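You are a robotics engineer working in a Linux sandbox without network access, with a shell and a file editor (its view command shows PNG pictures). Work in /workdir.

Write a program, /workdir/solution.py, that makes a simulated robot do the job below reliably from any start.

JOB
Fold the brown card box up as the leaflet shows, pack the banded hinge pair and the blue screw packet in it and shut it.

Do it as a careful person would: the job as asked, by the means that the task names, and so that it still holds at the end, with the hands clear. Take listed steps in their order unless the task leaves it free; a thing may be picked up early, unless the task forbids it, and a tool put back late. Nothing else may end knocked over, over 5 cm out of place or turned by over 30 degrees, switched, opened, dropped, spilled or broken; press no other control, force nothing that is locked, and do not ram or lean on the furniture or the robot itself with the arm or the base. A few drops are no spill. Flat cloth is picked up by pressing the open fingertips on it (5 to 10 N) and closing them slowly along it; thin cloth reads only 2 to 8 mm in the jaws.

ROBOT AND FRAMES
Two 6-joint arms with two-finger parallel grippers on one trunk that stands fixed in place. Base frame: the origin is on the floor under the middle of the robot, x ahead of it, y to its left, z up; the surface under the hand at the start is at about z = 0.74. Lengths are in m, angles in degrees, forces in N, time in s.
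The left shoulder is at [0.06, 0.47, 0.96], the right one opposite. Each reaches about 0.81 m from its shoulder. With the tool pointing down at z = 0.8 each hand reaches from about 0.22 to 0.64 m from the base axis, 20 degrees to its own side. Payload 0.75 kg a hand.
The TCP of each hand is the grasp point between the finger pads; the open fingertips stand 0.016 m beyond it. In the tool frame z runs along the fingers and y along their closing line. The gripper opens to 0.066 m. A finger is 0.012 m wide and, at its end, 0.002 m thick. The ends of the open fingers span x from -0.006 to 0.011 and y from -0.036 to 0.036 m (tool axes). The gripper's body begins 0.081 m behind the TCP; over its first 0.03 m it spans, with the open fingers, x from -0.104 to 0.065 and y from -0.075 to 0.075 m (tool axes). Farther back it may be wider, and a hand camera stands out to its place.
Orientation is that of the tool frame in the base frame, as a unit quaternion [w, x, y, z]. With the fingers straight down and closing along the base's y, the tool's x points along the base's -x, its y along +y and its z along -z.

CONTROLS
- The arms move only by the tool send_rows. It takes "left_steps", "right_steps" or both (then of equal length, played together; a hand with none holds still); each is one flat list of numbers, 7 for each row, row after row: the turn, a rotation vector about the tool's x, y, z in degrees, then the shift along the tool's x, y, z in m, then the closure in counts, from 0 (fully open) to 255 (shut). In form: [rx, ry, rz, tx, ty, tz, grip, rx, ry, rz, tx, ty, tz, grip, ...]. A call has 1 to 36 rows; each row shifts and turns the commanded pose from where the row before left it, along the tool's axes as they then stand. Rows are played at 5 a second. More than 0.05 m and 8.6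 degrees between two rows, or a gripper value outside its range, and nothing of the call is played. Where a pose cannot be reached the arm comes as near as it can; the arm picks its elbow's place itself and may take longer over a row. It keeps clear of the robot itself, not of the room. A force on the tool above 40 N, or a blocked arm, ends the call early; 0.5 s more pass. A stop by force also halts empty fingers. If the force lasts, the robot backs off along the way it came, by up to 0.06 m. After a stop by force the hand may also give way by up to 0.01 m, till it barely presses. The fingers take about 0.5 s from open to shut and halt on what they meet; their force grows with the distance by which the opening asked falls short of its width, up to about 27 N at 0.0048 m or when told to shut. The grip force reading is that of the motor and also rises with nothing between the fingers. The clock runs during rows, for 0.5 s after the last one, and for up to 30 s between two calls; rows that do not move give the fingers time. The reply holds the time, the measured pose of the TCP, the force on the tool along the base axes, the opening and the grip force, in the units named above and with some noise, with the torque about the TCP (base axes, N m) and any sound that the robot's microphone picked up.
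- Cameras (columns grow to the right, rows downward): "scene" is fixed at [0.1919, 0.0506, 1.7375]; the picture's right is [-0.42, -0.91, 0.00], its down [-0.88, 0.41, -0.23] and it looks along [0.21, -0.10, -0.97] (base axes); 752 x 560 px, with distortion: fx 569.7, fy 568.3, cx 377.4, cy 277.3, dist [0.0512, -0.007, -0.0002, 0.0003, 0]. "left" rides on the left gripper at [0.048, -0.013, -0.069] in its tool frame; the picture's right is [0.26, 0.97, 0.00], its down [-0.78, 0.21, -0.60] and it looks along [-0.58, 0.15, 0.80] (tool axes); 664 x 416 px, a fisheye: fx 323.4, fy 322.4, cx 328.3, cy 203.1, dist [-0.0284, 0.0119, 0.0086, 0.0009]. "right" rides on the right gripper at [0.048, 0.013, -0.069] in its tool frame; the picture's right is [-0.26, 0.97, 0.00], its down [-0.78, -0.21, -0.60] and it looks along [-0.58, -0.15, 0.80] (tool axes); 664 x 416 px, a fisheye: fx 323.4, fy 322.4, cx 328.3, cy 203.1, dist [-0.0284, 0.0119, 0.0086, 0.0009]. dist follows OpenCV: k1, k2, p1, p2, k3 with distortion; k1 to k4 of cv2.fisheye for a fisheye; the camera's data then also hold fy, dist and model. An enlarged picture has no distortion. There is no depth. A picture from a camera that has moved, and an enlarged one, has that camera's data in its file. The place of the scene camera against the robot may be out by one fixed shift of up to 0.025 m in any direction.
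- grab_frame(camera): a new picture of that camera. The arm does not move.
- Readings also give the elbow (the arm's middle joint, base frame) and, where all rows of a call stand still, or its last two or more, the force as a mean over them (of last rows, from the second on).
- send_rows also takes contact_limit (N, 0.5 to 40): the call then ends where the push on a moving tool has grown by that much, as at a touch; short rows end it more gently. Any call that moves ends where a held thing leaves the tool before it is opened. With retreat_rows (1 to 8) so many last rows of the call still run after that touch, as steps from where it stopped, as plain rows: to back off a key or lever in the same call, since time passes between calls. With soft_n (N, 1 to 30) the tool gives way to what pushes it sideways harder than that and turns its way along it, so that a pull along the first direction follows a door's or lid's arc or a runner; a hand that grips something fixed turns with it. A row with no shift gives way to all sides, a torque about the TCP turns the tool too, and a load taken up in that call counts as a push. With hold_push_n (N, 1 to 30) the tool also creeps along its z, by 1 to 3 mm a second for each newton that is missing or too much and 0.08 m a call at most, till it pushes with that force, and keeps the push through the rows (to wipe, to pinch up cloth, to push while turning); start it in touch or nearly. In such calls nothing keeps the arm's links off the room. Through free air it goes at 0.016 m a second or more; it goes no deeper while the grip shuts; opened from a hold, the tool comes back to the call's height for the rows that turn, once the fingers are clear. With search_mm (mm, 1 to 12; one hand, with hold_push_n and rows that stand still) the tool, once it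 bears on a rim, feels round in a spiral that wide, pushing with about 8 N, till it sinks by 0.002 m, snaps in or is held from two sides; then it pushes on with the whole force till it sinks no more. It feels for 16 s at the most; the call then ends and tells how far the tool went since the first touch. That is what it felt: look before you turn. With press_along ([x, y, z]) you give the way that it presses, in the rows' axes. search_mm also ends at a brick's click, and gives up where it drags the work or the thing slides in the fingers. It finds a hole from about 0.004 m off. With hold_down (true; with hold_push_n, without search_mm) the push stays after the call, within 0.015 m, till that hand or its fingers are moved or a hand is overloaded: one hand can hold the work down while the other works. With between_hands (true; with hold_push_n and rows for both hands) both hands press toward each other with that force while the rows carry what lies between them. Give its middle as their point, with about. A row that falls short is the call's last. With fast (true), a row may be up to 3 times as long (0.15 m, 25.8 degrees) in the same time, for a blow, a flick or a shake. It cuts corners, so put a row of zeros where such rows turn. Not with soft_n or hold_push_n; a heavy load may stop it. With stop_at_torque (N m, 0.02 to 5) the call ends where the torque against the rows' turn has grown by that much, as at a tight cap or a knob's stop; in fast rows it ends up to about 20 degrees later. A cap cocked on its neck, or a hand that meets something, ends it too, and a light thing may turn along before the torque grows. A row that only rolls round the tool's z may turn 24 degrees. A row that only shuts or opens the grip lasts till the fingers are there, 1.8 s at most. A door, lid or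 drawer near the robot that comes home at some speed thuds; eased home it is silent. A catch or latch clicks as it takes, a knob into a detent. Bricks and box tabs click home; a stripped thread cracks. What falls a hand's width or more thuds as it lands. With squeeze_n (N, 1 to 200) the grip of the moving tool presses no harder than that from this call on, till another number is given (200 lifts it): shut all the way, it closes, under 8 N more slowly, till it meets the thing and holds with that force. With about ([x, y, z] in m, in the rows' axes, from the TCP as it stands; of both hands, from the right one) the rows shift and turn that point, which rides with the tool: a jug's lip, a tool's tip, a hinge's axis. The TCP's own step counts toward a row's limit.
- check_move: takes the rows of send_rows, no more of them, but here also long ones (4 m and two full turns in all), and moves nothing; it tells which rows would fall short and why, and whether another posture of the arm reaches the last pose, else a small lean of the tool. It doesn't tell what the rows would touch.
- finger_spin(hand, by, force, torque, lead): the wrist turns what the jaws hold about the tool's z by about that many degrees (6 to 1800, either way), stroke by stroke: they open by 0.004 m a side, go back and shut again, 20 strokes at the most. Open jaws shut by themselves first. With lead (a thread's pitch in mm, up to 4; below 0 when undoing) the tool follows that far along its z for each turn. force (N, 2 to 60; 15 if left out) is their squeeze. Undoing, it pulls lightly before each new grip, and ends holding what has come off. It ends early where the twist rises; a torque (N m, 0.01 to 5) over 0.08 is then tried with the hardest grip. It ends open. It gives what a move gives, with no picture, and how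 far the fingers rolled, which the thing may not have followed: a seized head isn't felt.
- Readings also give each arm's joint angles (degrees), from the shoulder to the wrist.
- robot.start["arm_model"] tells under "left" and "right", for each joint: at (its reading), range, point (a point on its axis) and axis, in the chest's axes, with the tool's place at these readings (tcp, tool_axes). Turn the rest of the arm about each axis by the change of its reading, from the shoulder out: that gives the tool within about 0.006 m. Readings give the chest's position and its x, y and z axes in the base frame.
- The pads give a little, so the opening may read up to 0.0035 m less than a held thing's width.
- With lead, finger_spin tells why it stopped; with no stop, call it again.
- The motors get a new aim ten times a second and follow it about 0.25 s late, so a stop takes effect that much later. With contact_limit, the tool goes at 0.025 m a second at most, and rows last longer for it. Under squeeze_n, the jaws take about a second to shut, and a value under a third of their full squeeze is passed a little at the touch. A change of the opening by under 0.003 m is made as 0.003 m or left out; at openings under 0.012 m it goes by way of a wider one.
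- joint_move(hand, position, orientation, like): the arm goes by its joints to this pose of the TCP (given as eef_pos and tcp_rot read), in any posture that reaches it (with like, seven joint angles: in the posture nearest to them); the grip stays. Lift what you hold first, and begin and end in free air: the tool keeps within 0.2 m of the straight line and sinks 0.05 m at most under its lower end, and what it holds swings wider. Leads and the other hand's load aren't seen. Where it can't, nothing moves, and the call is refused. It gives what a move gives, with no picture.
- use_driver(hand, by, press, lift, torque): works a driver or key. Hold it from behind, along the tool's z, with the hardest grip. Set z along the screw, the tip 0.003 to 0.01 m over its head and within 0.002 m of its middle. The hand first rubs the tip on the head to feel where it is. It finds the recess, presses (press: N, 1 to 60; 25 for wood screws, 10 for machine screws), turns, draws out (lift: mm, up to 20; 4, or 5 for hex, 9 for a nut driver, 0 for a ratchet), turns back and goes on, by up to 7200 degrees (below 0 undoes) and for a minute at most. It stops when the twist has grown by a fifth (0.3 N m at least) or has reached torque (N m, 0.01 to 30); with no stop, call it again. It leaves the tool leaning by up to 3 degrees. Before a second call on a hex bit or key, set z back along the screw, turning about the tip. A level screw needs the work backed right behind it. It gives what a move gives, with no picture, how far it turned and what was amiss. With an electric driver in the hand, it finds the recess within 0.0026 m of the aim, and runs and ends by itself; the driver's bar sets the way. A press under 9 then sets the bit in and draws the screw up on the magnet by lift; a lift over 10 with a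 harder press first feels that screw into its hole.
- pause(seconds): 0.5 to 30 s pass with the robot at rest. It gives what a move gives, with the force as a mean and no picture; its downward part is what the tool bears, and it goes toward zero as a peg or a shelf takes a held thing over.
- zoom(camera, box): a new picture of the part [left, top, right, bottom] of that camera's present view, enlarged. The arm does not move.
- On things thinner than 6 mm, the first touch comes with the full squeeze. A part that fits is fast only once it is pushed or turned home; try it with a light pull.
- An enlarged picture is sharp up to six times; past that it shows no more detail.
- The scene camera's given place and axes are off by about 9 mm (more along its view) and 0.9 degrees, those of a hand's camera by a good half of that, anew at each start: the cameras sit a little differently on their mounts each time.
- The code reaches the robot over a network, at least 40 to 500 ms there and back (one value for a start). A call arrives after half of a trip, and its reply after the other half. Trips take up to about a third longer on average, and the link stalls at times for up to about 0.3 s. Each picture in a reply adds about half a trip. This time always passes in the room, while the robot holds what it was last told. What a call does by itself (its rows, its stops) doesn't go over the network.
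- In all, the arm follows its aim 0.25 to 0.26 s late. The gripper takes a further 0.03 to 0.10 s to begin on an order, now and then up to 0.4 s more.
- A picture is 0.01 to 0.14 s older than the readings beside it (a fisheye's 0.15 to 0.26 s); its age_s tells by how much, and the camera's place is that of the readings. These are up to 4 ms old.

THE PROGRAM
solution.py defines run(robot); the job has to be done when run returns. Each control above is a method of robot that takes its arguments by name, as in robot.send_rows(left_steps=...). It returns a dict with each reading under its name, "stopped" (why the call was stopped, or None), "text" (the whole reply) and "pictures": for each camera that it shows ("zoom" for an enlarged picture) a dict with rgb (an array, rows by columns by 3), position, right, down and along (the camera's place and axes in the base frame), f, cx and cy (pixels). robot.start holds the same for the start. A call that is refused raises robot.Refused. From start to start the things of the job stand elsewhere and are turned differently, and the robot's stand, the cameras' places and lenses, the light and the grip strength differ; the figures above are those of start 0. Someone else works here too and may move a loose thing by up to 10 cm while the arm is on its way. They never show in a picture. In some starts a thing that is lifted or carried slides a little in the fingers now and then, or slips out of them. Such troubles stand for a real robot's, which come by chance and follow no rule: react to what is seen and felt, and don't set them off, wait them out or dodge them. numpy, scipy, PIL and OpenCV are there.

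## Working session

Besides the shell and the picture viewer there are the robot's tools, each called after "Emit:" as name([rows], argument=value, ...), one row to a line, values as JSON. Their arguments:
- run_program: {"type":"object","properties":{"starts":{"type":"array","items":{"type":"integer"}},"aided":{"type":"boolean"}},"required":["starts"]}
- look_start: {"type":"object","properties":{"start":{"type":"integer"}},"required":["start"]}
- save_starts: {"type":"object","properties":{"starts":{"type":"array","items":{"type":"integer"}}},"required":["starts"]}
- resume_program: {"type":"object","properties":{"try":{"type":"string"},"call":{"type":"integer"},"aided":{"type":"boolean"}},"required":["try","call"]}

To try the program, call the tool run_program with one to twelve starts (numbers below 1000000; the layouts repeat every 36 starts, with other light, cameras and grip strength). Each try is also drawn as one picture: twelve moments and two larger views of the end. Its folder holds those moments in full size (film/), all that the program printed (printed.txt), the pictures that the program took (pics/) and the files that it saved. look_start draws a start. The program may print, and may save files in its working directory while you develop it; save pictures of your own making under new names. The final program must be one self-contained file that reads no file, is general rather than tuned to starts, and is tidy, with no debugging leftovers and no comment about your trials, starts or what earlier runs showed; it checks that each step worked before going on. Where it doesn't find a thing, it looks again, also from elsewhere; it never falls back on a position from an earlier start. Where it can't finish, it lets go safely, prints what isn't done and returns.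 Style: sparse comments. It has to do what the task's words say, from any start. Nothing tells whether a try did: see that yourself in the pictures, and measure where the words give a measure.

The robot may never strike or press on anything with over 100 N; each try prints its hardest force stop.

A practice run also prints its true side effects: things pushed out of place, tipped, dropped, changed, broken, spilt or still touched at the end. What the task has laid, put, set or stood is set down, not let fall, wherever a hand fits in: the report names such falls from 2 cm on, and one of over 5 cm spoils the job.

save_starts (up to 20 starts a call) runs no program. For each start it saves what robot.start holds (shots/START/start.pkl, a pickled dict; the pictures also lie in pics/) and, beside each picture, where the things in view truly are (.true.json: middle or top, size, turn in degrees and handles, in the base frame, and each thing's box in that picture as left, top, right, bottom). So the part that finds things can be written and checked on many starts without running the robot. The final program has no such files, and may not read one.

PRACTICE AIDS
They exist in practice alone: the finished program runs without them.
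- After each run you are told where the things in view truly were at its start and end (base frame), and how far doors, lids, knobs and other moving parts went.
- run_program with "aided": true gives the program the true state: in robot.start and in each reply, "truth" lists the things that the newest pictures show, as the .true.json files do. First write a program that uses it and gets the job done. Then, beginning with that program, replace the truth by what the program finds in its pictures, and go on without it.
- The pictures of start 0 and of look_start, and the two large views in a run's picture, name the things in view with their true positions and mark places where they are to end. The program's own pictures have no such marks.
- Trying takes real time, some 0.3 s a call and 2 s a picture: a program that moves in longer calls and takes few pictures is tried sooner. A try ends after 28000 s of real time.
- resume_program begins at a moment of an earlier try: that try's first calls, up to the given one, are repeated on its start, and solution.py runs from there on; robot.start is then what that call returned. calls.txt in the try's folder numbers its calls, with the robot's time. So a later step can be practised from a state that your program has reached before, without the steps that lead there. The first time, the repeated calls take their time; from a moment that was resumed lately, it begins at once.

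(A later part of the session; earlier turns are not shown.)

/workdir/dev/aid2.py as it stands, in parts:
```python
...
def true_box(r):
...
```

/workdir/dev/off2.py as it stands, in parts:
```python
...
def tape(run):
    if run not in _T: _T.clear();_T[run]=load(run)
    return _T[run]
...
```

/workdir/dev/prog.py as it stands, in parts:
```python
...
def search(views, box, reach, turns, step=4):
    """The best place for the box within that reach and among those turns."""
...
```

```bash
cd /workdir; cat > dev/t23.py <<'E'
from off2 import *
import re
for d in sorted(glob.glob(f'/workdir/runs/{sys.argv[1]}*')):
    run=d.split('/')[-1];L=[l for l in open(d+'/log.txt') if re.match(r'\d+ (roll_front|lock_front)',l)]
    if not L: continue
    T=tape(run);A={};print(run,end='');k=0
    first=int(L[0].split()[0])
    for i in range(first-12,first): b=true_box(T[i][2]);A.update(b.angles if b else {})
    for l in L:
        n=int(l.split()[0]);b=true_box(T[n][2]);A.update(b.angles if b else {})
        if 'roll_front/sw' in l:
            k+=1
            if k>int(sys.argv[2]): break
            print('\n  ',end='')
        e=re.search(r'e\[(.*?)\]',l)[1].split(',')
        if 'roll' in l or 'click' in l: print('%d/%d/%d'%tuple(A[x] for x in FRONT)+(f'({e[1]},{e[2]})' if max(abs(int(x)) for x in e)>3 else '')+'*'*('click' in l),end=' ')
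    print()
E
cd dev; python t23.py 053 1; cat sec.py | head -30; sed -n '/## fold_front/,/roll_front/p' ../runs/053_start11/log.txt | grep -E "LOOK|scoop" | cut -c1-120
```

```text
053_start11
  45/1/15 13/14/60 59/11/57 67/10/56(-4,-4) 78/12/54(3,15) 82/26/78(10,30) 83/66/51(12,34) 85/71/59(11,26) 87/82/55(11,23) 88/93/53(11,21) 90/97/47(7,20) 
053_start12
  46/0/17 46/0/17 84/2/19 90/3/20(-2,-4) 90/11/35 89/16/63 89/16/100 90/13/117 89/29/120 90/43/123(1,4) 90/44/122(0,4) 90/80/100* 
053_start19
  44/1/18 44/1/18 83/3/21 89/3/21(-2,-4) 91/11/35 91/17/53 90/16/87 89/15/107(3,4) 89/22/116(3,7) 89/35/118(3,9) 90/35/123(3,8) 90/80/99* 
053_start24
  44/1/17(0,4) 16/13/58(3,6) 72/6/44(-1,-5) 80/5/43(-3,-8) 90/8/48(-5,-8) 92/14/71(-3,-5) 91/12/92 89/12/120 89/22/122(3,4) 90/36/124(3,5) 90/41/122(2,4) 90/81/99(-2,-8)* 
053_start27
  46/1/18 46/1/18 87/3/20 89/3/21 90/11/35 90/17/53(0,4) 87/16/96 89/15/112(1,4) 89/25/119(1,5) 90/39/124(1,6) 90/40/123(1,6) 
053_start3
  46/1/17 46/1/17 85/2/19 89/2/20(-3,-4) 91/11/34 91/15/54 90/15/99 89/14/109(2,6) 89/20/115(3,9) 89/32/118(4,11) 90/32/123(3,10) 
053_start8
  45/5/14 45/5/14 82/6/16 88/6/16(-3,-4) 92/14/27 93/29/35 92/38/45(2,10) 92/35/55(6,19) 91/17/82(7,24) 91/12/92(9,29) 91/20/87(9,27) 
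"""Cross-sections of the front wall and the right fingers: sec.py RUN a b"""
import sys,glob,pickle;sys.path.insert(0,'/workdir/dev')
from aid2 import *
from tape import load
run=sys.argv[1];T=load(run);d=pickle.load(open(glob.glob(f'/workdir/runs/{run}*/state_fold_front.pkl')[0],'rb'));arm=d['arms']['right'];ims=[];ang={}
S=4
def px(y,z): return (int((y+100)*S),int((85-z)*S))
for i in range(int(sys.argv[2]),int(sys.argv[3])):
    r=T[i][2];B=true_box(r)
    if not B or 'right_grip_width' not in r: continue
    ang={**ang,**B.angles};B=Box(*(d.get('bias',np.zeros(3))+B[:3]),ang);im=np.full((85*S,80*S,3),255,np.uint8)
    for n,P in B.place(CORNERS).items():
        if n in FRONT+('floor','far tab') or 'front ear' in n:
            L=B.local(P);cv2.polylines(im,[cv2.convexHull(np.int32([px(*p[1:]) for p in L]))],True,(0,160,0) if 'ear' in n else (0,90,160),1)
    tip,R=arm.tip_at(arm.joints(r));tip=B.local(tip);R=rz(-B.yaw)@R;g=1000*r['right_grip_width']
    for s in(1,-1):
        P=[tip+R@vec(0,s*(g/2+a),-b) for a,b in((0,0),(2,0),(24,61),(0,61))];cv2.polylines(im,[np.int32([px(*p[1:]) for p in P])],True,(200,0,0),1)
    cv2.putText(im,'%d %.0f %.0f %.0f w%.0f/%.0f'%(i,*[B.angle(n) for n in FRONT],g,r['right_gripper_force']),(4,14),0,.5,(0,0,0));ims.append(im)
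sheet(ims,4)
LOOK 302 t888 [ 1.4  0.9 -0.3] iw14-2  agree 0.91
LOOK 312 t908 [0.8 0.8 0.5]  agree 0.91
316 scoop_front/sw |r e[0,1,0] F[-3,-2,2] w66/0 @397,197,-1.6
317 scoop_front/mo |r e[1,2,1] F[-1,0,1] w66/0 @397,197,-1.6
318 scoop_front/mo |r e[1,-2,-3] F[-2,-4,2] w66/0 fw2 @397,197,-1.6
319 scoop_front/mo |r e[3,-5,-8] F[0,-4,-3] w66/0 fw22 iw21 wt6 @397,197,-1.6
320 scoop_front/mo |r e[4,-3,-1] F[-4,-7,1] w66/1 fw87 @397,197,-1.6
322 scoop_front/mo |r e[1,-2,-2] F[1,0,-2] w66/0 fw50 iw16 wt2 @397,198,-1.6
LOOK 327 t954 [0.5 0.5 0.5] fw50+1 iw16+2  agree 0.85
LOOK 337 t975 [0.4 1.4 0.4]  agree 0.67
```

```bash
cd /workdir; ls; wc -l src/*.py dev/*.py; cat src/e_fold.py
```

```text
dev
pics
runs
shots
solution.py
src
start0
   315 src/a_kin.py
    85 src/b_box.py
   155 src/c_eye.py
   177 src/d_look.py
   304 src/e_fold.py
   244 src/f_items.py
   180 src/g_job.py
    24 dev/aid.py
    29 dev/aid2.py
   144 dev/base.py
    33 dev/boxm.py
     5 dev/build.py
    57 dev/chk.py
    79 dev/drive.py
     4 dev/ed.py
    16 dev/exp.py
    12 dev/hand.py
    27 dev/lay.py
    77 dev/m1.py
   163 dev/m2.py
    24 dev/off.py
    24 dev/off2.py
   266 dev/p0_kin.py
    11 dev/plot.py
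  1472 dev/prog.py
    23 dev/s_full.py
    19 dev/sec.py
    10 dev/show.py
    12 dev/sum.py
    17 dev/t1.py
    32 dev/t10.py
    20 dev/t11.py
    14 dev/t12.py
     9 dev/t13.py
    13 dev/t14.py
    20 dev/t15.py
    14 dev/t16.py
    11 dev/t17.py
     9 dev/t18.py
    14 dev/t19.py
    23 dev/t2.py
    17 dev/t20.py
     8 dev/t21.py
     8 dev/t22.py
    17 dev/t23.py
    23 dev/t3.py
    28 dev/t4.py
    25 dev/t5.py
    11 dev/t6.py
    11 dev/t7.py
    14 dev/t8.py
     9 dev/t9.py
    48 dev/tape.py
     5 dev/txt.py
  4411 total
# ---------------------------------------------------------------- folding

# Panels that one hand lifts off the table: their width, and how far behind the crease the inner finger stands to press them over.
WIDTH = {'side': 50, 'wing': 42, 'flap': 41.2, 'wall': 46.7}
FRONT = ('front wall', 'wall top', 'inner wall')
LOCKED = dict(zip(FRONT, (90, 80, 100)))
# As the inner wall is rolled over: the angles of the wall's top and of the inner wall, and how far out on that the finger lies.
ROLL = (6, 24, 34), (14, 42, 33), (26, 56, 30), (36, 78, 27), (40, 98, 28), (46, 112, 29), (56, 118, 30)
# Where two hands press on the blank to turn it: near corners, so that each load bears right under its finger.
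PAIRS = ((60, 130), (-56, -118)), ((-60, 130), (56, -118)), ((120, 56), (-120, -56)), ((-120, 56), (120, -56))


class Folder(Looker):
    """The single moves of folding. Ways are given in the box's frame."""

    def at(self, *way, **more):
        return self.box.way(*way, **more)

    def come(self, hand, way, over, short=7):
        idle = self.arms[other(hand)].way.tip[2] > TABLE + 200
        self.swing(**{hand: shifted(way, over)}, **{other(hand): PARKED[other(hand)]} if idle else {})
        self.move(hand, shifted(way, over * short / norm(over)), speed=13)
        self.settle(hand)

    def leave(self, hand, by=Z * 90):
        way = relaxed(self.arms[hand].way)
        self.move(hand, way, shifted(way, by), speed=15, rows=2)

    def back_out(self):
        """Lets go, and draws each hand that is at work back along its fingers."""
        for hand, arm in self.arms.items():
            way = relaxed(arm.way)._replace(gap=min(self.gap(hand) + 12, OPEN))
            if way.tip[2] < TABLE + 200:
                for goal in (way, shifted(way, -45 * way.R[:, 2]), shifted(way, -45 * way.R[:, 2] + 50 * Z)):
                    try:
                        self.move(hand, goal, speed=10, rows=4)
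                    except Upset:
                        pass

    def hold(self, hand, spot, R, gap=OPEN, force=20):
        way = self.at((*spot, CARD + 6 * abs(R[2, 0])), R, gap)
        self.come(hand, way, Z * 90)
        self.move(hand, way, way._replace(force=-force * Z), speed=3, rows=3)

    def tow(self, goal, *hands):
        """Slides the box under the hands that press or grip it."""
        box, twist = self.box, wrap(goal.yaw - self.box.yaw)
        n = 2 + int(norm(goal.point(MIDDLE) - box.point(MIDDLE)) / 8 + abs(twist) / 4)
        ways = {h: self.arms[h].way for h in hands}
        self.play({h: [way._replace(tip=box.toward(goal, t).point(box.local(way.tip)), R=rz(t * twist * (len(hands) == 1)) @ way.R)
                       for t in np.arange(1, n + 1) / n] for h, way in ways.items()})
        self.box = goal
        self.play({h: self.arms[h].line([shifted(self.arms[h].way, -np.clip(self.miss(h), -20, 20) * (1.2, 1.2, 0))], rows=4) for h in hands})

    def slide(self, x, y):
        self.hold('left', (0, 10), tool(-90 - self.box.yaw, 0), force=10)
        self.tow(self.box._replace(x=x, y=y), 'left')
        self.leave('left')

    def swivel(self, goal):
        """Each hand presses on one end of the blank, and together they turn it."""
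        box, across = self.box, rz(-self.box.toward(goal, 0.5).yaw)[:2, 1]
        spots = max((p for pair in PAIRS for p in (pair, pair[::-1])), key=lambda p: np.subtract(*p) @ across / norm(np.subtract(*p)))
        R = self.arms['right'].leaning([b.point((*spots[1], CARD)) for b in (box, goal)], 6)
        if R is None:
            return self.slide(min(box.x, goal.x), min(box.y, goal.y))
        self.hold('left', spots[0], tool(-90 - box.yaw, 15), 0, 10)
        self.hold('right', spots[1], rz(-box.yaw) @ R, 0, 10)
        self.tow(goal, *HANDS)
        self.leave('right')
        self.leave('left')

    def square_tray(self):
        way = self.at((-20, -68, 28), tool(0, 0), 36)
        self.come('right', way, Z * 70, 0)
        self.move('right', way._replace(gap=0), rows=6, squeeze_n=20)
        self.tow(self.box._replace(yaw=0), 'right')
        self.release()

    def release(self):
        way = relaxed(self.arms['right'].way)
        self.move('right', *[way._replace(gap=gap) for gap in (13, 18, 24, 34)], rows=2)
        self.leave('right', Z * 70)

    def straddle(self, name):
        """Ways of a hand astride a crease: the inner fingertip stands on the card behind it, and the hand leans about that tip."""
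        crease, out = vec(*PANELS[name].crease, 0), vec(*PANELS[name].out, 0)
        upright = tool(-90 if out[0] else 0, 0)

        def way(lean, gap, back, z=CARD, push=18):
            Q = turn(np.cross(out, Z) * lean)
            return self.at(crease - out * back + Z * z + Q @ out * gap / 2, Q @ upright, gap, -push * Z)
        return way, WIDTH[name.split()[-1]]

    def lift_edge(self, name):
        """With both fingertips down, one on the table, the jaws close on the flat panel's edge and roll it up."""
        (astride, width), back = self.straddle(name), 4
        wide, out = width + back + 6, rz(self.box.yaw) @ vec(*PANELS[name].out, 0)

        def level(lean, gap=wide, push=24, pull=0):
            way = astride(lean, gap, back, max(CARD, -gap * sin(lean)) + 0.8, push)
            return way._replace(force=way.force - pull * out)

        lean = -4
        self.come('left', level(lean, push=0), Z * 75)
        self.move('left', level(lean, push=0), level(lean), speed=3, rows=3)
        for step in range(12):
            on_outer = np.cross(Z, out) @ self.reading['left_moment'] > 0.1
            if on_outer and step:
                break
            lean += -2 if on_outer else 0.6
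            self.move('left', level(lean))
        self.move('left', level(lean, wide - 6, pull=4)._replace(gap=wide - 15), rows=5, squeeze_n=9)
        gap = self.gap('left')
        self.move('left', level(8, gap + 1, pull=5)._replace(gap=gap - 9), level(42, gap - 1, pull=5)._replace(gap=width - 10), spin=4)
        self.let_go(astride, 42, back)

    def let_go(self, astride, lean, back):
        gap = self.gap('left')
        self.move('left', astride(lean, gap, back, push=9), rows=2)
        self.move('left', astride(lean - 5, OPEN, back, push=9), rows=int((OPEN - gap) / 4) + 1)
        self.move('left', astride(lean - 5, OPEN, back, push=0), astride(lean - 8, OPEN, back - 2, 9, 0),
                  astride(0, OPEN, back - 2, 11, 0), rows=2)
        self.leave('left')

    def close_in(self, name, back):
        """Sets the outer pad against the raised panel's edge and the inner finger down behind the crease."""
        (astride, width), angle = self.straddle(name), self.box.angle(name)
        span = width * cos(angle)
        gap = min(span + 1.5 * sin(angle) + back, OPEN)
        first = astride(0, OPEN, OPEN - span - 9, 9, 0)
        self.come('left', first, Z * 80)
        self.move('left', first, astride(0, gap, back + 4, 7, 0), speed=4, rows=2)
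        self.move('left', astride(0, gap, back + 4, push=0), astride(0, gap, back + 4), rows=2)
        return lambda lean, gap, behind, *rest, **more: astride(lean, gap, behind + 4, *rest, **more)

    def stroke(self, name):
        """Takes a slightly raised panel by its edge and rolls it farther."""
        width, angle = self.straddle(name)[1], self.box.angle(name)
        back = min(OPEN - width * cos(angle) - 3, 26)
        astride, ways = self.close_in(name, back), []
        for lean in np.linspace(0, 42, 7):
            rise = np.clip((width * sin(angle) - 1.5 * cos(angle) - 1.5 + back * sin(lean) + 1.5 * cos(lean)) / width, 0, 1)
            gap = width * np.sqrt(1 - rise ** 2) + 1.5 * rise + back * cos(lean) - 1.5 * sin(lean)
            if rise >= 0.93 and ways:
                break
            ways.append(astride(lean, gap - 1, back)._replace(gap=gap - 5))
        if rise > 0.85:
            lean = np.clip(lean, 32, 40)
            ways += [astride(lean, back * cos(lean) + gap, back) for gap in (14, 8, 2)]
        self.move('left', ways[0], *ways, spin=4, speed=3, rows=2, squeeze_n=9)
        self.let_go(astride, lean, back)

    def press_over(self, name, back, top, seconds):
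        """Folds a half raised panel far past upright and holds it there, so that it springs back to upright."""
        radius, angle = 0.56 * self.straddle(name)[1], min(self.box.angle(name), 100)
        astride = self.close_in(name, back)

        def arc(a, push=18):
            u, z = radius * cos(a) + 1.5 * sin(a) + back, radius * sin(a) - 1.5 * cos(a) - 1.5
            return astride(atan(z, u), min(np.hypot(u, z), OPEN), back, push=push)

        self.move('left', *map(arc, np.linspace(angle + 8, top, 10)), spin=4, rows=2, squeeze_n=20)
        self.wait(seconds)
        self.move('left', *[arc(a, 11) for a in np.linspace(top, 65, 12)], astride(10, OPEN, back, push=0),
                  astride(10, OPEN, back - 4, 8, 0), astride(0, OPEN, back - 14, 12, 0), astride(0, OPEN, back - 14, 100, 0), speed=14)

    def fold_ear(self, name):
        """The nearly shut fingers fork the ear and swing it in."""
        (x, y), end = PANELS[name].crease, PANELS[name].out[1]

        def fork(angle, gap):
            out = vec(-np.sign(x) * sin(angle), end * cos(angle), 0)
            azimuth = atan(out[1], out[0])
            return self.at(vec(x, y, 30) + 42 * out, tool(azimuth, 20) if x < 0 else tool(azimuth + 180, 0), gap)

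        start = np.clip(self.box.angle(name), 0, 90)
        self.come('left', fork(start - 5, 36), Z * 60, 0)
        self.move('left', fork(start - 3, 5), rows=4)
        self.move('left', *[fork(a, 5) for a in np.linspace(start + 10, 158, 12)], spin=7)
        self.wait(12)
        self.move('left', *[fork(a, 5) for a in np.linspace(146, 96, 5)], spin=7)
        self.move('left', fork(92, 20), rows=3)
        self.leave('left', Z * 60)
        self.box = self.box.folded({name: 90})

    def scoop_front(self):
        """One finger slides under the lifted inner wall and raises the whole front."""
        Q = rx(50)

        def under(radius, angle):
            return self.at(vec(0, -71.6 - radius * cos(angle), 1.5 + radius * sin(angle)) + Q @ Y * OPEN / 2, Q @ tool(0, 0), OPEN)

        self.come('right', under(116, 6), vec(0, -2, 56), 0)
        self.move('right', under(108, 1.8), under(78, 2.5), speed=4)
        self.move('right', under(74, 11), under(71, 22), under(69, 35), speed=5)
        self.move('right', under(68, 50), under(67, 65), under(67, 80), under(67, 94), speed=8)
        self.wait(8)
        self.move('right', under(74, 80), under(78, 55), under(85, 40), under(120, 35), under(140, 50), speed=12)

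    def rolling(self, wall, top, inner, out, push=0):
        """The upper fingertip lies on the inner wall, and the lower one stays just clear of the front wall."""
        t = wall + top + inner
        y = -71.6 - 50.1 * cos(wall) - 6.6 * cos(wall + top) - out * cos(t) - 2.5 * sin(t)
        z = 1.5 + 50.1 * sin(wall) + 6.6 * sin(wall + top) + out * sin(t) - 2.5 * cos(t)
        lean = np.clip((268 - t) * 0.62, 3, 46)
        gap = max((y + 73.1 + np.interp(t, (190, 224, 250), (7, 3, -1))) / cos(lean), 30 * (t < 180))
        return self.at(vec(-44, y, z) - rx(lean) @ Y * gap / 2, rx(lean) @ tool(0, np.interp(lean, (8, 34), (18, -4))), gap, (0, 0, push * min(cos(t), 0)))

    def roll_front(self):
        """Stands the front wall up, rolls the inner wall over it and pinches the two together."""
        wall, top, inner = map(self.box.angle, FRONT)
        self.come('right', self.rolling(wall - 10, top, inner, 30), vec(0, -15, 50), 0)
        self.move('right', *[self.rolling(a, top + 1, inner + 2, 32) for a in np.linspace(wall, 85, 6)], speed=7)
        self.box = self.box.folded(dict(zip(FRONT, (55, 35, 70))))
        for stage in ROLL:
            self.move('right', self.rolling(87 + 2 * (stage[0] > 30), *stage, 6), speed=3, spin=3, squeeze_n=200)
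        self.move('right', self.arms['right'].way._replace(gap=0), rows=6, squeeze_n=9)
        if self.gap('right') < 4:
            raise Upset('the front wall is not in the pinch')

    def lock_front(self):
        """The flat side of the left fingers presses on the ridge until the tabs snap into their slots; easing the pinch helps them."""
        pinch = relaxed(self.arms['right'].way)
        self.leave('left', 40 * Z)
        self.box = self.box._replace(y=self.box.y + self.box.local(self.tip('right')[0])[1] + 69)
        way = self.at((46, -84, 60), tool(-90, 70), 0)
        self.move('left', shifted(way, vec(0, 55, 14)), shifted(way, 9 * Z), speed=12)
        self.settle('left')
        self.move('left', way, speed=3)
        for force in (32, 36, 38, 40):
            self.move('left', shifted(way, -4 * Z)._replace(force=-force * Z), rows=9)
            self.move('right', *[pinch._replace(gap=gap) for gap in (15, 15, 0, 0)], rows=4)
            if 'click' in self.heard:
                self.box = self.box.folded(LOCKED)
                break
        self.move('left', way, shifted(way, 10 * Z), shifted(way, vec(0, 55, 25)), speed=12, rows=2)
        self.leave('left', vec(0, 40, 60))
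        self.release()

    def lift_lid(self):
        """Takes the lid by its flap and bends the back wall up."""
        flap = self.box.angle('flap')

        def grip(wall, lid, bend, gap, out=16):
            slope = wall + lid
            tip = vec(35, 71.6 + 50 * cos(wall) + 132.9 * cos(slope) + out * cos(slope + bend),
                      1.5 + 50 * sin(wall) + 132.9 * sin(slope) + out * sin(slope + bend))
            return self.at(tip, rx(slope + bend - 90) @ tool(0, 0), gap)

        first = self.box.angle('back wall'), self.box.angle('lid'), flap
        self.come('left', grip(*first, 36), grip(*first, 36, 95).tip - grip(*first, 36).tip, 0)
        self.move('left', grip(*first, 0), rows=6, squeeze_n=12)
        self.move('left', *[grip(wall, min(wall / 4, 6), flap - wall / 3.5, 0) for wall in np.linspace(first[0], 77, 9)], speed=12, spin=4)
        self.wait(5)
        self.move('left', *[grip(wall, wall / 14, flap - wall / 5, 0) for wall in (65, 55, 42)], speed=12, spin=4)
        self.move('left', grip(40, 2, flap - 8, 24), rows=4)
        self.move('left', grip(38, 2, flap - 8, 24, 70), speed=12)
        self.box = self.box.folded({'back wall': 36, 'lid': 3, 'flap': flap - 8})

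    def behind_lid(self, wall, lid, push=0, forward=0):
        """The upper finger lies on the lid's outside and the lower one behind the back wall."""
        slope = wall + lid
        r = np.interp(slope, (40, 90, 150), (64, 50, 54))
        y, z = 71.6 + 50 * cos(wall) + r * cos(slope) + 2.5 * sin(slope), 1.5 + 50 * sin(wall) + r * sin(slope) - 2.5 * cos(slope)
        lean = np.interp(slope, (40, 90, 125, 155, 180), (72, 52, 48, 36, 24))
        gap = np.clip((np.interp(slope, (80, 110, 152, 165), (73.5, 105, 90, 73.5)) - y) / cos(lean), 6, OPEN)
        return self.at(vec(0, y, z) + rx(-lean) @ Y * gap / 2, rx(-lean) @ tool(0, 0), gap, (0, -push * sin(slope) - forward, push * cos(slope)))

    def lid_over(self):
        """The left hand brings the lid over, while the right one keeps the box from sliding."""
        wall, lid = self.box.angle('back wall'), self.box.angle('lid')
        self.come('right', self.at((0, -84, 40), tool(90, 44), 50), vec(0, -6, 90), 0)
        self.box = self.box._replace(y=max(self.box.y + 5, 92), yaw=0)
        self.move('right', self.at((0, -77, 38), tool(90, 44), 50), speed=3)
        way = self.behind_lid(wall - 3, lid - 8)
        self.swing(left=shifted(way, vec(0, 125, 75)))
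        self.move('left', shifted(way, vec(0, 100, 35)), way, speed=12)
        self.move('left', *[self.behind_lid(wall + (90 - wall) * t, lid + 8 * t, 2) for t in np.linspace(0, 1, 6)], speed=7, spin=3)
        self.move('left', *[self.behind_lid(91, a, 5, 2) for a in (20, 30, 38, 45, 50, 56) if a > min(lid + 8, 50)], speed=4, spin=3, squeeze_n=12)
        self.move('right', shifted(self.arms['right'].way, vec(0, -40, 25)), speed=8)
        self.move('left', self.behind_lid(91, 63, 5, 2), speed=3)

    def tuck(self):
        """The right fingertips bend the flap in behind the front wall, and the left hand shuts the lid on it."""
        def on_flap(slope, bend, push=0, down=27):
            a = bend - slope
            tip = vec(0, 71.6 - 132.9 * cos(slope) - down * cos(a) - 4.5 * sin(a), 51.6 + 132.9 * sin(slope) - down * sin(a) + 4.5 * cos(a))
            return self.at(tip, tool(90, 50), 50, (0, push, 0))

        flap = self.box.angle('flap')
        way = on_flap(30, flap - 15)
        self.move('right', shifted(way, vec(0, -35, 5)), way, speed=8)
        self.settle('right')
        self.move('right', on_flap(30, flap, 1), on_flap(30, flap + 15, 3), on_flap(26, 85, 5), on_flap(25, 97, 6), on_flap(24, 107, 6), speed=3)
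        self.play({'right': self.arms['right'].line([on_flap(19, 106, 6, 26), on_flap(15, 104, 6, 25)], rows=5),
                   'left': self.arms['left'].line([self.behind_lid(91, 74, 5, 4)], rows=10)})
        self.move('left', self.behind_lid(91, 78, 7, 2), speed=3)
        self.move('right', shifted(relaxed(self.arms['right'].way), vec(0, -25, 6)), speed=6)
        self.move('left', self.behind_lid(91, 90, 7), speed=3, spin=2)
        self.wait(20)
        self.leave('left', vec(0, 25, 50))
        self.leave('right', vec(0, -15, 50))
        self.box = self.box.folded({'back wall': 90, 'lid': 90, 'flap': 90})
```

```bash
cd /workdir; cat src/g_job.py; cat src/a_kin.py
```

```text
# ---------------------------------------------------------------- the job

def turning_place(yaw):
    return Box(*(vec(340, 170, 0) - rz(yaw) @ MIDDLE)[:2], yaw, {})


class Job(Packer):
    """The steps in their order, each checked by a look and tried again where it has not worked."""

    outer_x = 405

    def attempt(self, *moves):
        try:
            for move in moves:
                move()
        except Upset:
            self.back_out()

    def place(self, x, y):
        for _ in range(10):
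            box = self.box
            if abs(box.yaw) > 45:
                self.attempt(lambda: self.swivel(turning_place(box.yaw - np.clip(box.yaw, -50, 50))))
            elif abs(box.yaw) > 5 and box.angle('front wall') < 15:
                self.attempt(lambda: self.swivel(Box(x, y, 0, box.angles)))
            elif norm((box.x - x, box.y - y)) > 12:
                self.attempt(lambda: self.slide(x, y))
            elif abs(box.yaw) > 8 and box.angle('front wall') > 80:
                self.attempt(self.square_tray)
            else:
                return
            self.look()
        raise Failed('the box does not slide to its place')

    def raise_panel(self, name, x, y, least, *pressing):
        """A small rise is hard to see, so a stroke follows each lift and shows whether it has worked."""
        for step in range(8):
            angle = self.box.angle(name)
            if angle >= least:
                return
            if angle < 28:
                self.place(x + 14 * (step % 3), y)
                self.attempt(lambda: self.lift_edge(name))
                self.box = self.box.folded({name: 19})
                self.look()
            self.attempt(lambda: self.stroke(name) if angle < 55 or not pressing else self.press_over(name, *pressing))
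            self.look(name)
        raise Failed(f'the {name} does not stay up')

    def get_ready(self):
        for _ in range(3):
            self.park(*HANDS)
            self.find_blank()
            if self.calibrate():
                return
        raise Failed('the flat box is not found')

    def needed_room(self):
        """What the blank sweeps on its way to the work, and the work itself."""
        room = covered(vec(*product(*zip(WORK_LOW, WORK_HIGH))), self.bare)
        for t in np.linspace(0, 1, 13):
            box = self.box.toward(Box(410, 178, 0, {}), t) if abs(self.box.yaw) < 45 else turning_place(self.box.yaw * t)
            room |= cv2.dilate(self.under_box(box), disc(3 + round(8 * t)))
        return room

    def clear_way(self):
        """Sets aside the things to pack where they lie in the way of the folding."""
        self.map_table()
        room = self.needed_room()
        for _, kind in product(range(3), (HINGE, PACKET)):
            if sample(room, cells(self.items[kind].footprint(2, 14)), 0).any():
                self.attempt(lambda: self.shift(self.find(kind), room))
                self.find(kind)

    def raise_sides(self):
        self.raise_panel('far side', 400, 178, 80, 40, 152, 30)
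        self.raise_panel('near side', self.outer_x, 178, 80, 40, 152, 30)

    def fold_ears(self):
        self.place(398, 180)
        for side, x in (('far', -62), ('near', 62)):
            ears = [f'{side} {end} ear' for end in ('front', 'back')]
            for _ in range(3):
                todo = [ear for ear in ears if self.box.angle(ear) < 60]
                if not todo:
                    break
                self.attempt(lambda: self.hold('right', (x, -110), tool(90, 45), 20), *[lambda ear=ear: self.fold_ear(ear) for ear in todo],
                             lambda: self.leave('right'))
                self.look()
            else:
                raise Failed(f'the {side} ears do not stay in')

    def hold_floor(self):
        self.hold('left', (0, 15), tool(-90, 46), 0)

    def fold_front(self):
        for step in range(6):
            if self.box.angle('inner wall') < 9:
                self.place(398 + 14 * (step % 3), 178)
                self.attempt(lambda: self.lift_edge('inner wall'))
                self.look('inner wall')
                if self.box.angle('inner wall') < 9:
                    continue
            self.place(398, 200)
            self.attempt(self.hold_floor, self.scoop_front, lambda: self.leave('left'))
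            self.look('front wall', 'inner wall')
            if self.box.angle('front wall') > 22:
                break
        else:
            raise Failed('the front wall does not come up')
        self.heard = ''
        for _ in range(4):
            self.place(346, 144)
            self.attempt(self.hold_floor, self.roll_front, self.lock_front)
            self.look('front wall')
            if self.box.angle('front wall') > 80:
                self.box = self.box.folded(LOCKED)
                return
        raise Failed('the front wall does not lock')

    def crease_lid(self):
        self.raise_panel('flap', 395, 50, 52)
        self.raise_panel('near wing', self.outer_x, 55, 90, 46, 165, 15)
        self.raise_panel('far wing', 385, 55, 90, 46, 165, 15)

    def raise_lid(self):
        self.place(335, 55)
        for _ in range(3):
            self.attempt(lambda: self.hold('right', (-42, 36), tool(35, 19), 0), self.lift_lid, lambda: self.leave('right', Z * 70))
            self.look('back wall')
            if self.box.angle('back wall') > 26:
                return
        raise Failed('the back wall does not stay up')

    def pack(self):
        for kind in (HINGE, PACKET):
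            for _ in range(8):
                self.look()
                item, hinge = self.find(kind), self.items[HINGE]
                if self.in_box(item):
                    break
                if self.grasp(item):
                    front = kind is HINGE or self.box.local(hinge.origin)[1] > 10
                    self.attempt(lambda: self.put_in(item, -21 if front else 35))
                else:
                    self.attempt(lambda: self.shift(item, self.under_box(self.box)))
            else:
                raise Failed(f'the {kind.name} is not in the box')

    def shut(self):
        for _ in range(3):
            self.attempt(self.lid_over, self.tuck)
            self.look('back wall', 'lid')
            if self.box.angle('lid') + self.box.angle('back wall') > 172:
                return
        raise Failed('the lid does not stay shut')


STEPS = {
    'find the flat box': Job.get_ready,
    'make room for folding': Job.clear_way,
    'raise the sides': Job.raise_sides,
    'turn the ears in': Job.fold_ears,
    'fold and lock the front wall': Job.fold_front,
    "crease the lid's flap and wings": Job.crease_lid,
    'raise the back wall': Job.raise_lid,
    'pack the hinge pair and the screw packet': Job.pack,
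    'shut the lid': Job.shut}


def run(robot):
    job, todo = Job(robot), list(STEPS)
    try:
        while todo:
            STEPS[todo[0]](job)
            todo.pop(0)
        print('The box is folded, packed and shut.')
    except (Failed, robot.Refused) as trouble:
        job.back_out()
        print(f"Stopped: {trouble}. Not done: {', '.join(todo)}.")
"""Folds the card box, packs the hinge pair and the screw packet, and shuts it. Lengths are in mm, angles in degrees."""
import re
from collections import namedtuple
from itertools import product

import cv2
import numpy as np
from scipy import ndimage, optimize
from scipy.spatial.transform import Rotation

X, Y, Z = np.eye(3)
TABLE = 740.0
HANDS = ('left', 'right')


class Failed(Exception):
    """A step of the job cannot be done."""


class Upset(Failed):
    """A move was stopped or did not find what it expected; it may be tried again."""


def sin(a):
    return np.sin(np.radians(a))


def cos(a):
    return np.cos(np.radians(a))


def atan(y, x):
    return np.degrees(np.arctan2(y, x))


def wrap(a, period=360):
    return (a + period / 2) % period - period / 2


def vec(*v):
    return np.array(v, float)


def norm(v):
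    return float(np.linalg.norm(v))


def turn(v):
    return cv2.Rodrigues(np.radians(np.asarray(v, float)))[0]


def turn_vector(R):
    return np.degrees(Rotation.from_matrix(R).as_rotvec())


def rx(a):
    return turn(X * a)


def ry(a):
    return turn(Y * a)


def rz(a):
    return turn(Z * a)


# ---------------------------------------------------------------- arms

UPPER_ARM, ELBOW_SKEW, FOREARM, HAND_LENGTH = 305.9, 11.23, 300.0, 199.7
FLANGE = ry(90)
TIP = vec(2.5, 0, 16)
OPEN = 66.0
STIFFNESS = 1000 * vec(4.5, 7, 3.8, 1.3, 2.5, 0.25)
LOWEST, HIGHEST = vec(-170, -100, 5, -170, -100, -170), vec(170, 69, 174, 170, 122, 170)

# The hand as balls in the tool frame: x, y, z, radius.
HAND_BALLS = vec((2, 0, 0, 16), (2, 0, -30, 28), (2, 0, -62, 38), (2, 52, -89, 30), (2, -52, -89, 30), (0, 0, -105, 38),
                 (0, 0, -150, 36), (-78, 0, -112, 33), (-45, 0, -120, 25), (54, 0, -76, 27))

Way = namedtuple('Way', 'tip R gap force', defaults=(None, np.zeros(3)))


def shifted(way, by):
    return way._replace(tip=way.tip + by)


def relaxed(way):
    return way._replace(force=np.zeros(3))


def tool(azimuth, tilt, roll=0):
    """Fingers leaning from straight down toward the azimuth; at roll 0 the closing line is level."""
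    return rz(azimuth) @ ry(180 - tilt) @ rz(roll)


class Arm:
    """Kinematics of one arm, and the command that brings its soft joints to a wanted pose."""

    def __init__(self, name, reading):
        self.name = name
        self.side = -1 if name == 'left' else 1
        self.shoulder = vec(60, -470 * self.side, 960)
        self.offset, self.mount_error = np.zeros(6), np.zeros(6)
        self.way = Way(None, None, OPEN)
        self.restart(reading)
        (p, R), (eye, axes) = self.forward(self.q), picture_pose(reading['pictures'][name])
        self.mount = R.T @ (eye - p), R.T @ axes

    def chain(self, q):
        s = self.side
        A = rz(s * q[0])
        elbow = self.shoulder + A @ ry(q[1] + ELBOW_SKEW)[:, 2] * UPPER_ARM
        B = A @ ry(q[1] + q[2] - 90)
        wrist = elbow + B[:, 0] * FOREARM
        C = B @ rx(s * q[3])
        D = C @ ry(q[4])
        R = D @ rx(s * q[5]) @ FLANGE
        axes = np.array([s * Z, A[:, 1], A[:, 1], s * B[:, 0], C[:, 1], s * D[:, 0]])
        return wrist + R[:, 2] * HAND_LENGTH, R, axes, np.array([self.shoulder] * 2 + [elbow] + [wrist] * 3)

    def forward(self, q):
        return self.chain(q)[:2]

    def inverse(self, p, R, like):
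        s = self.side
        w = p - R[:, 2] * HAND_LENGTH - self.shoulder
        d = norm(w)
        if d >= UPPER_ARM + FOREARM:
            return None
        azimuth = atan(w[1], w[0])
        a = np.degrees(np.arccos((UPPER_ARM ** 2 + d * d - FOREARM ** 2) / (2 * UPPER_ARM * d)))
        b = np.degrees(np.arccos((UPPER_ARM ** 2 + FOREARM ** 2 - d * d) / (2 * UPPER_ARM * FOREARM)))
        q2, q3 = atan(np.hypot(w[0], w[1]), w[2]) - a - ELBOW_SKEW, 180 - b + ELBOW_SKEW
        M = (rz(azimuth) @ ry(q2 + q3 - 90)).T @ R @ FLANGE.T
        q4, q5, q6 = atan(M[1, 0], -M[2, 0]), np.degrees(np.arccos(np.clip(M[0, 0], -1, 1))), atan(M[0, 1], M[0, 2])
        both = [vec(s * azimuth, q2, q3, s * q4, q5, s * q6),
                vec(s * azimuth, q2, q3, s * wrap(q4 + 180), -q5, s * wrap(q6 + 180))]
        return both[0] if like is None else min(both, key=lambda q: np.abs(q - like).sum())

    def joints(self, reading):
        w, x, y, z = reading[self.name + '_tcp_rot']
        rough = np.delete(np.array(reading[self.name + '_joint angles'], float), 2)
        q = self.inverse(1000 * np.array(reading[self.name + '_eef_pos']), Rotation.from_quat([x, y, z, w]).as_matrix(), rough)
        return rough if q is None else q

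    def tip_at(self, q):
        p, R = self.forward(q + self.offset)
        return p + R @ TIP, R

    def seat(self, error=None):
        """The camera in the tool frame."""
        error = self.mount_error if error is None else error
        return self.mount[0] + error[:3], self.mount[1] @ turn(error[3:6])

    def camera(self, q, errors=None):
        p, R = self.forward(q + (self.offset if errors is None else errors[:6]))
        eye, axes = self.seat(None if errors is None else errors[6:12])
        return p + R @ eye, R @ axes

    def gaze(self, target, R, distance):
        """The way from which the hand's camera sees the target between its open fingertips."""
        eye = self.seat()[0] - TIP
        return Way(target - R @ eye * (1 - distance / norm(eye)), R, OPEN)

    def balls(self, q):
        p, R, _, points = self.chain(q + self.offset)
        links = np.vstack([np.linspace(points[3], points[2], 7), np.linspace(points[2], points[0], 6)[1:]])
        return np.vstack([np.c_[p + HAND_BALLS[:, :3] @ R.T, HAND_BALLS[:, 3]], np.c_[links, np.full(len(links), 48)]])

    def within(self, q, margin=4):
        return q is not None and bool(np.all((q > LOWEST + margin) & (q < HIGHEST - margin)))

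    def joints_for(self, tip, R, like=None):
        q = self.inverse(tip - R @ TIP, R, like)
        return None if q is None else q - self.offset

    def reaches(self, tip, R):
        q = self.joints_for(tip, R)
        return self.within(q) and norm(self.chain(q)[3][3] - self.shoulder) < 590

    def leaning(self, tips, least=0, most=48, skew=0):
        """The most upright tool that reaches these points and the air above them, or None."""
        out = np.mean(tips, 0) - self.shoulder
        tools = (tool(atan(out[1], out[0]) + skew, tilt) for tilt in range(least, most + 1, 3))
        return next((R for R in tools if all(self.reaches(tip + up * Z, R) for tip in tips for up in (0, 90))), None)

    def sag(self, q):
        """The joints' give under gravity, and the half width of their friction band."""
        p, _, _, points = self.chain(q)
        out = rz(self.side * q[0])[:, 0] / 1000
        a, b, c = np.diff(np.array([points[0], points[2], points[3], p]) @ out)
        load = a + 0.893 * b + 0.281 * c
        return -vec(0, 3.07 * load, 1.116 * (b + 0.253 * c), 0, 1.07 * c, 0), vec(0.13, 0.33 + 1.81 * load, 0.43, 0.135, 0.176, 0.14)

    def restart(self, reading):
        self.q = self.joints(reading)
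        self.drag, self.travel = vec(0, 0.225, 0.338, 0, 0.353, 0), np.zeros(6)
        give, band = self.sag(self.q)
        self.command = self.forward(self.q + give + band * self.drag)
        self.way = Way(*self.tip_at(self.q), self.way.gap)

    def settle(self, reading):
        """In free air: correct the kept command by what the reading shows."""
        q = self.joints(reading)
        aim = self.inverse(*self.command, q)
        if aim is not None:
            give, band = self.sag(q)
            self.drag = np.where(np.abs(self.travel) > 1, self.drag, np.clip((aim - q - give) / band, -1, 1))
            self.command = self.forward(q + give + band * self.drag)
        self.q = q
        self.way = Way(*self.tip_at(q), self.way.gap)

    def solve(self, way, like=None):
        q = self.joints_for(way.tip, way.R, like)
        if q is None:
            raise Upset(f'the {self.name} hand cannot reach its work')
        return q

    def row(self, way):
        q = self.solve(way, self.q)
        p, R, axes, points = self.chain(q)
        push = np.cross(axes, p + R @ TIP - points) @ way.force / STIFFNESS
        step = q - self.q
        self.drag = np.clip(self.drag + (step + np.clip(0.2 * push, -0.15, 0.15)) / 0.08, -1, 1)
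        self.travel = step + np.where(step * self.travel < 0, 0, self.travel)
        self.q, self.way = q, way
        give, band = self.sag(q)
        (p0, R0), (p1, R1) = self.command, self.forward(q + give + band * self.drag + push)
        r, t = turn_vector(R0.T @ R1), R0.T @ (p1 - p0)
        over = max(norm(r) / 8.4, norm(t) / 49, 1)
        self.command = p0 + R0 @ t / over, R0 @ turn(r / over)
        return [*(r / over), *(t / over / 1000), np.clip(255 * (1 - way.gap / OPEN), 0, 255)]

    def line(self, ways, speed=25, spin=6, rows=1):
        """Ways cut into rows; a gap of 0 shuts the fingers at once."""
        path, a, q = [], self.way, self.q
        for b in ways:
            b = b._replace(gap=a.gap) if b.gap is None else b
            r = turn_vector(a.R.T @ b.R)
            ramp = a.gap > 0 and b.gap > 0
            before, q = q, self.solve(b, q)
            n = max(rows, int(np.ceil(max(norm(b.tip - a.tip) / speed, norm(r) / spin, np.abs(q - before).max() / 9))))
            for t in np.arange(1, n + 1) / n:
                path.append(Way(a.tip + (b.tip - a.tip) * t, a.R @ turn(r * t),
                                a.gap + (b.gap - a.gap) * t if ramp else b.gap, a.force + (b.force - a.force) * t))
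            a = b
        return path

    def swing(self, way):
        """A move by the joints."""
        q = self.solve(way)
        n = 2 + int(max(norm(way.tip - self.way.tip) / 30, np.abs(q - self.q).max() / 5, norm(turn_vector(way.R @ self.way.R.T)) / 5))
        gap = self.way.gap if way.gap is None else way.gap
        return [Way(*self.tip_at(self.q + (q - self.q) * t), gap) for t in np.arange(1, n + 1) / n]


class Rig:
    """Both arms, played together."""

    def __init__(self, robot):
        self.robot, self.reading = robot, robot.start
        self.arms = {h: Arm(h, robot.start) for h in HANDS}
        self.heard = ''

    def play(self, paths, carrying=False, **options):
        """Plays the rows. Card that springs out of a pinch is no reason to stop."""
        n = max(len(p) for p in paths.values()) + 1
        for h, p in paths.items():
            for way in p:
                self.arms[h].solve(way)
            p = p + p[-1:] * (n - len(p))
            paths[h] = [b._replace(gap=a.gap) for a, b in zip([self.arms[h].way] + p, p)]
        i = 0
        while i < n:
            steps = {h + '_steps': [float(x) for way in p[i:i + 36] for x in self.arms[h].row(way)] for h, p in paths.items()}
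            self.note(self.robot.send_rows(**steps, **options))
            why = self.reading['stopped']
            if not why and 'out of reach' not in self.reading['text']:
                i += 36
                continue
            pressing = {h: [arm.way] * n for h, arm in self.arms.items() if arm.way.force.any()}
            for arm in self.arms.values():
                arm.restart(self.reading)
            if carrying or 'left the tool' not in (why or ''):
                raise Upset(why or 'a hand fell short')
            paths = {**pressing, **paths}
            i = min(i + int(re.search(r'row (\d+)', why)[1]), n - 1)

    def note(self, reading):
        self.reading = reading
        self.heard += reading['text'] + '\n'

    def move(self, hand, *ways, speed=25, spin=6, rows=1, **options):
        self.play({hand: self.arms[hand].line(ways, speed, spin, rows)}, **options)

    def swing(self, **goals):
        self.play({h: self.arms[h].swing(way) for h, way in goals.items()})
        for h in goals:
            self.settle(h)

    def settle(self, hand):
        self.arms[hand].settle(self.reading)

    def wait(self, seconds):
        self.note(self.robot.pause(seconds=seconds))

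    def gap(self, hand):
        return 1000 * self.reading[hand + '_grip_width']

    def tip(self, hand):
        return self.arms[hand].tip_at(self.arms[hand].joints(self.reading))

    def miss(self, hand):
        return self.tip(hand)[0] - self.arms[hand].way.tip
```

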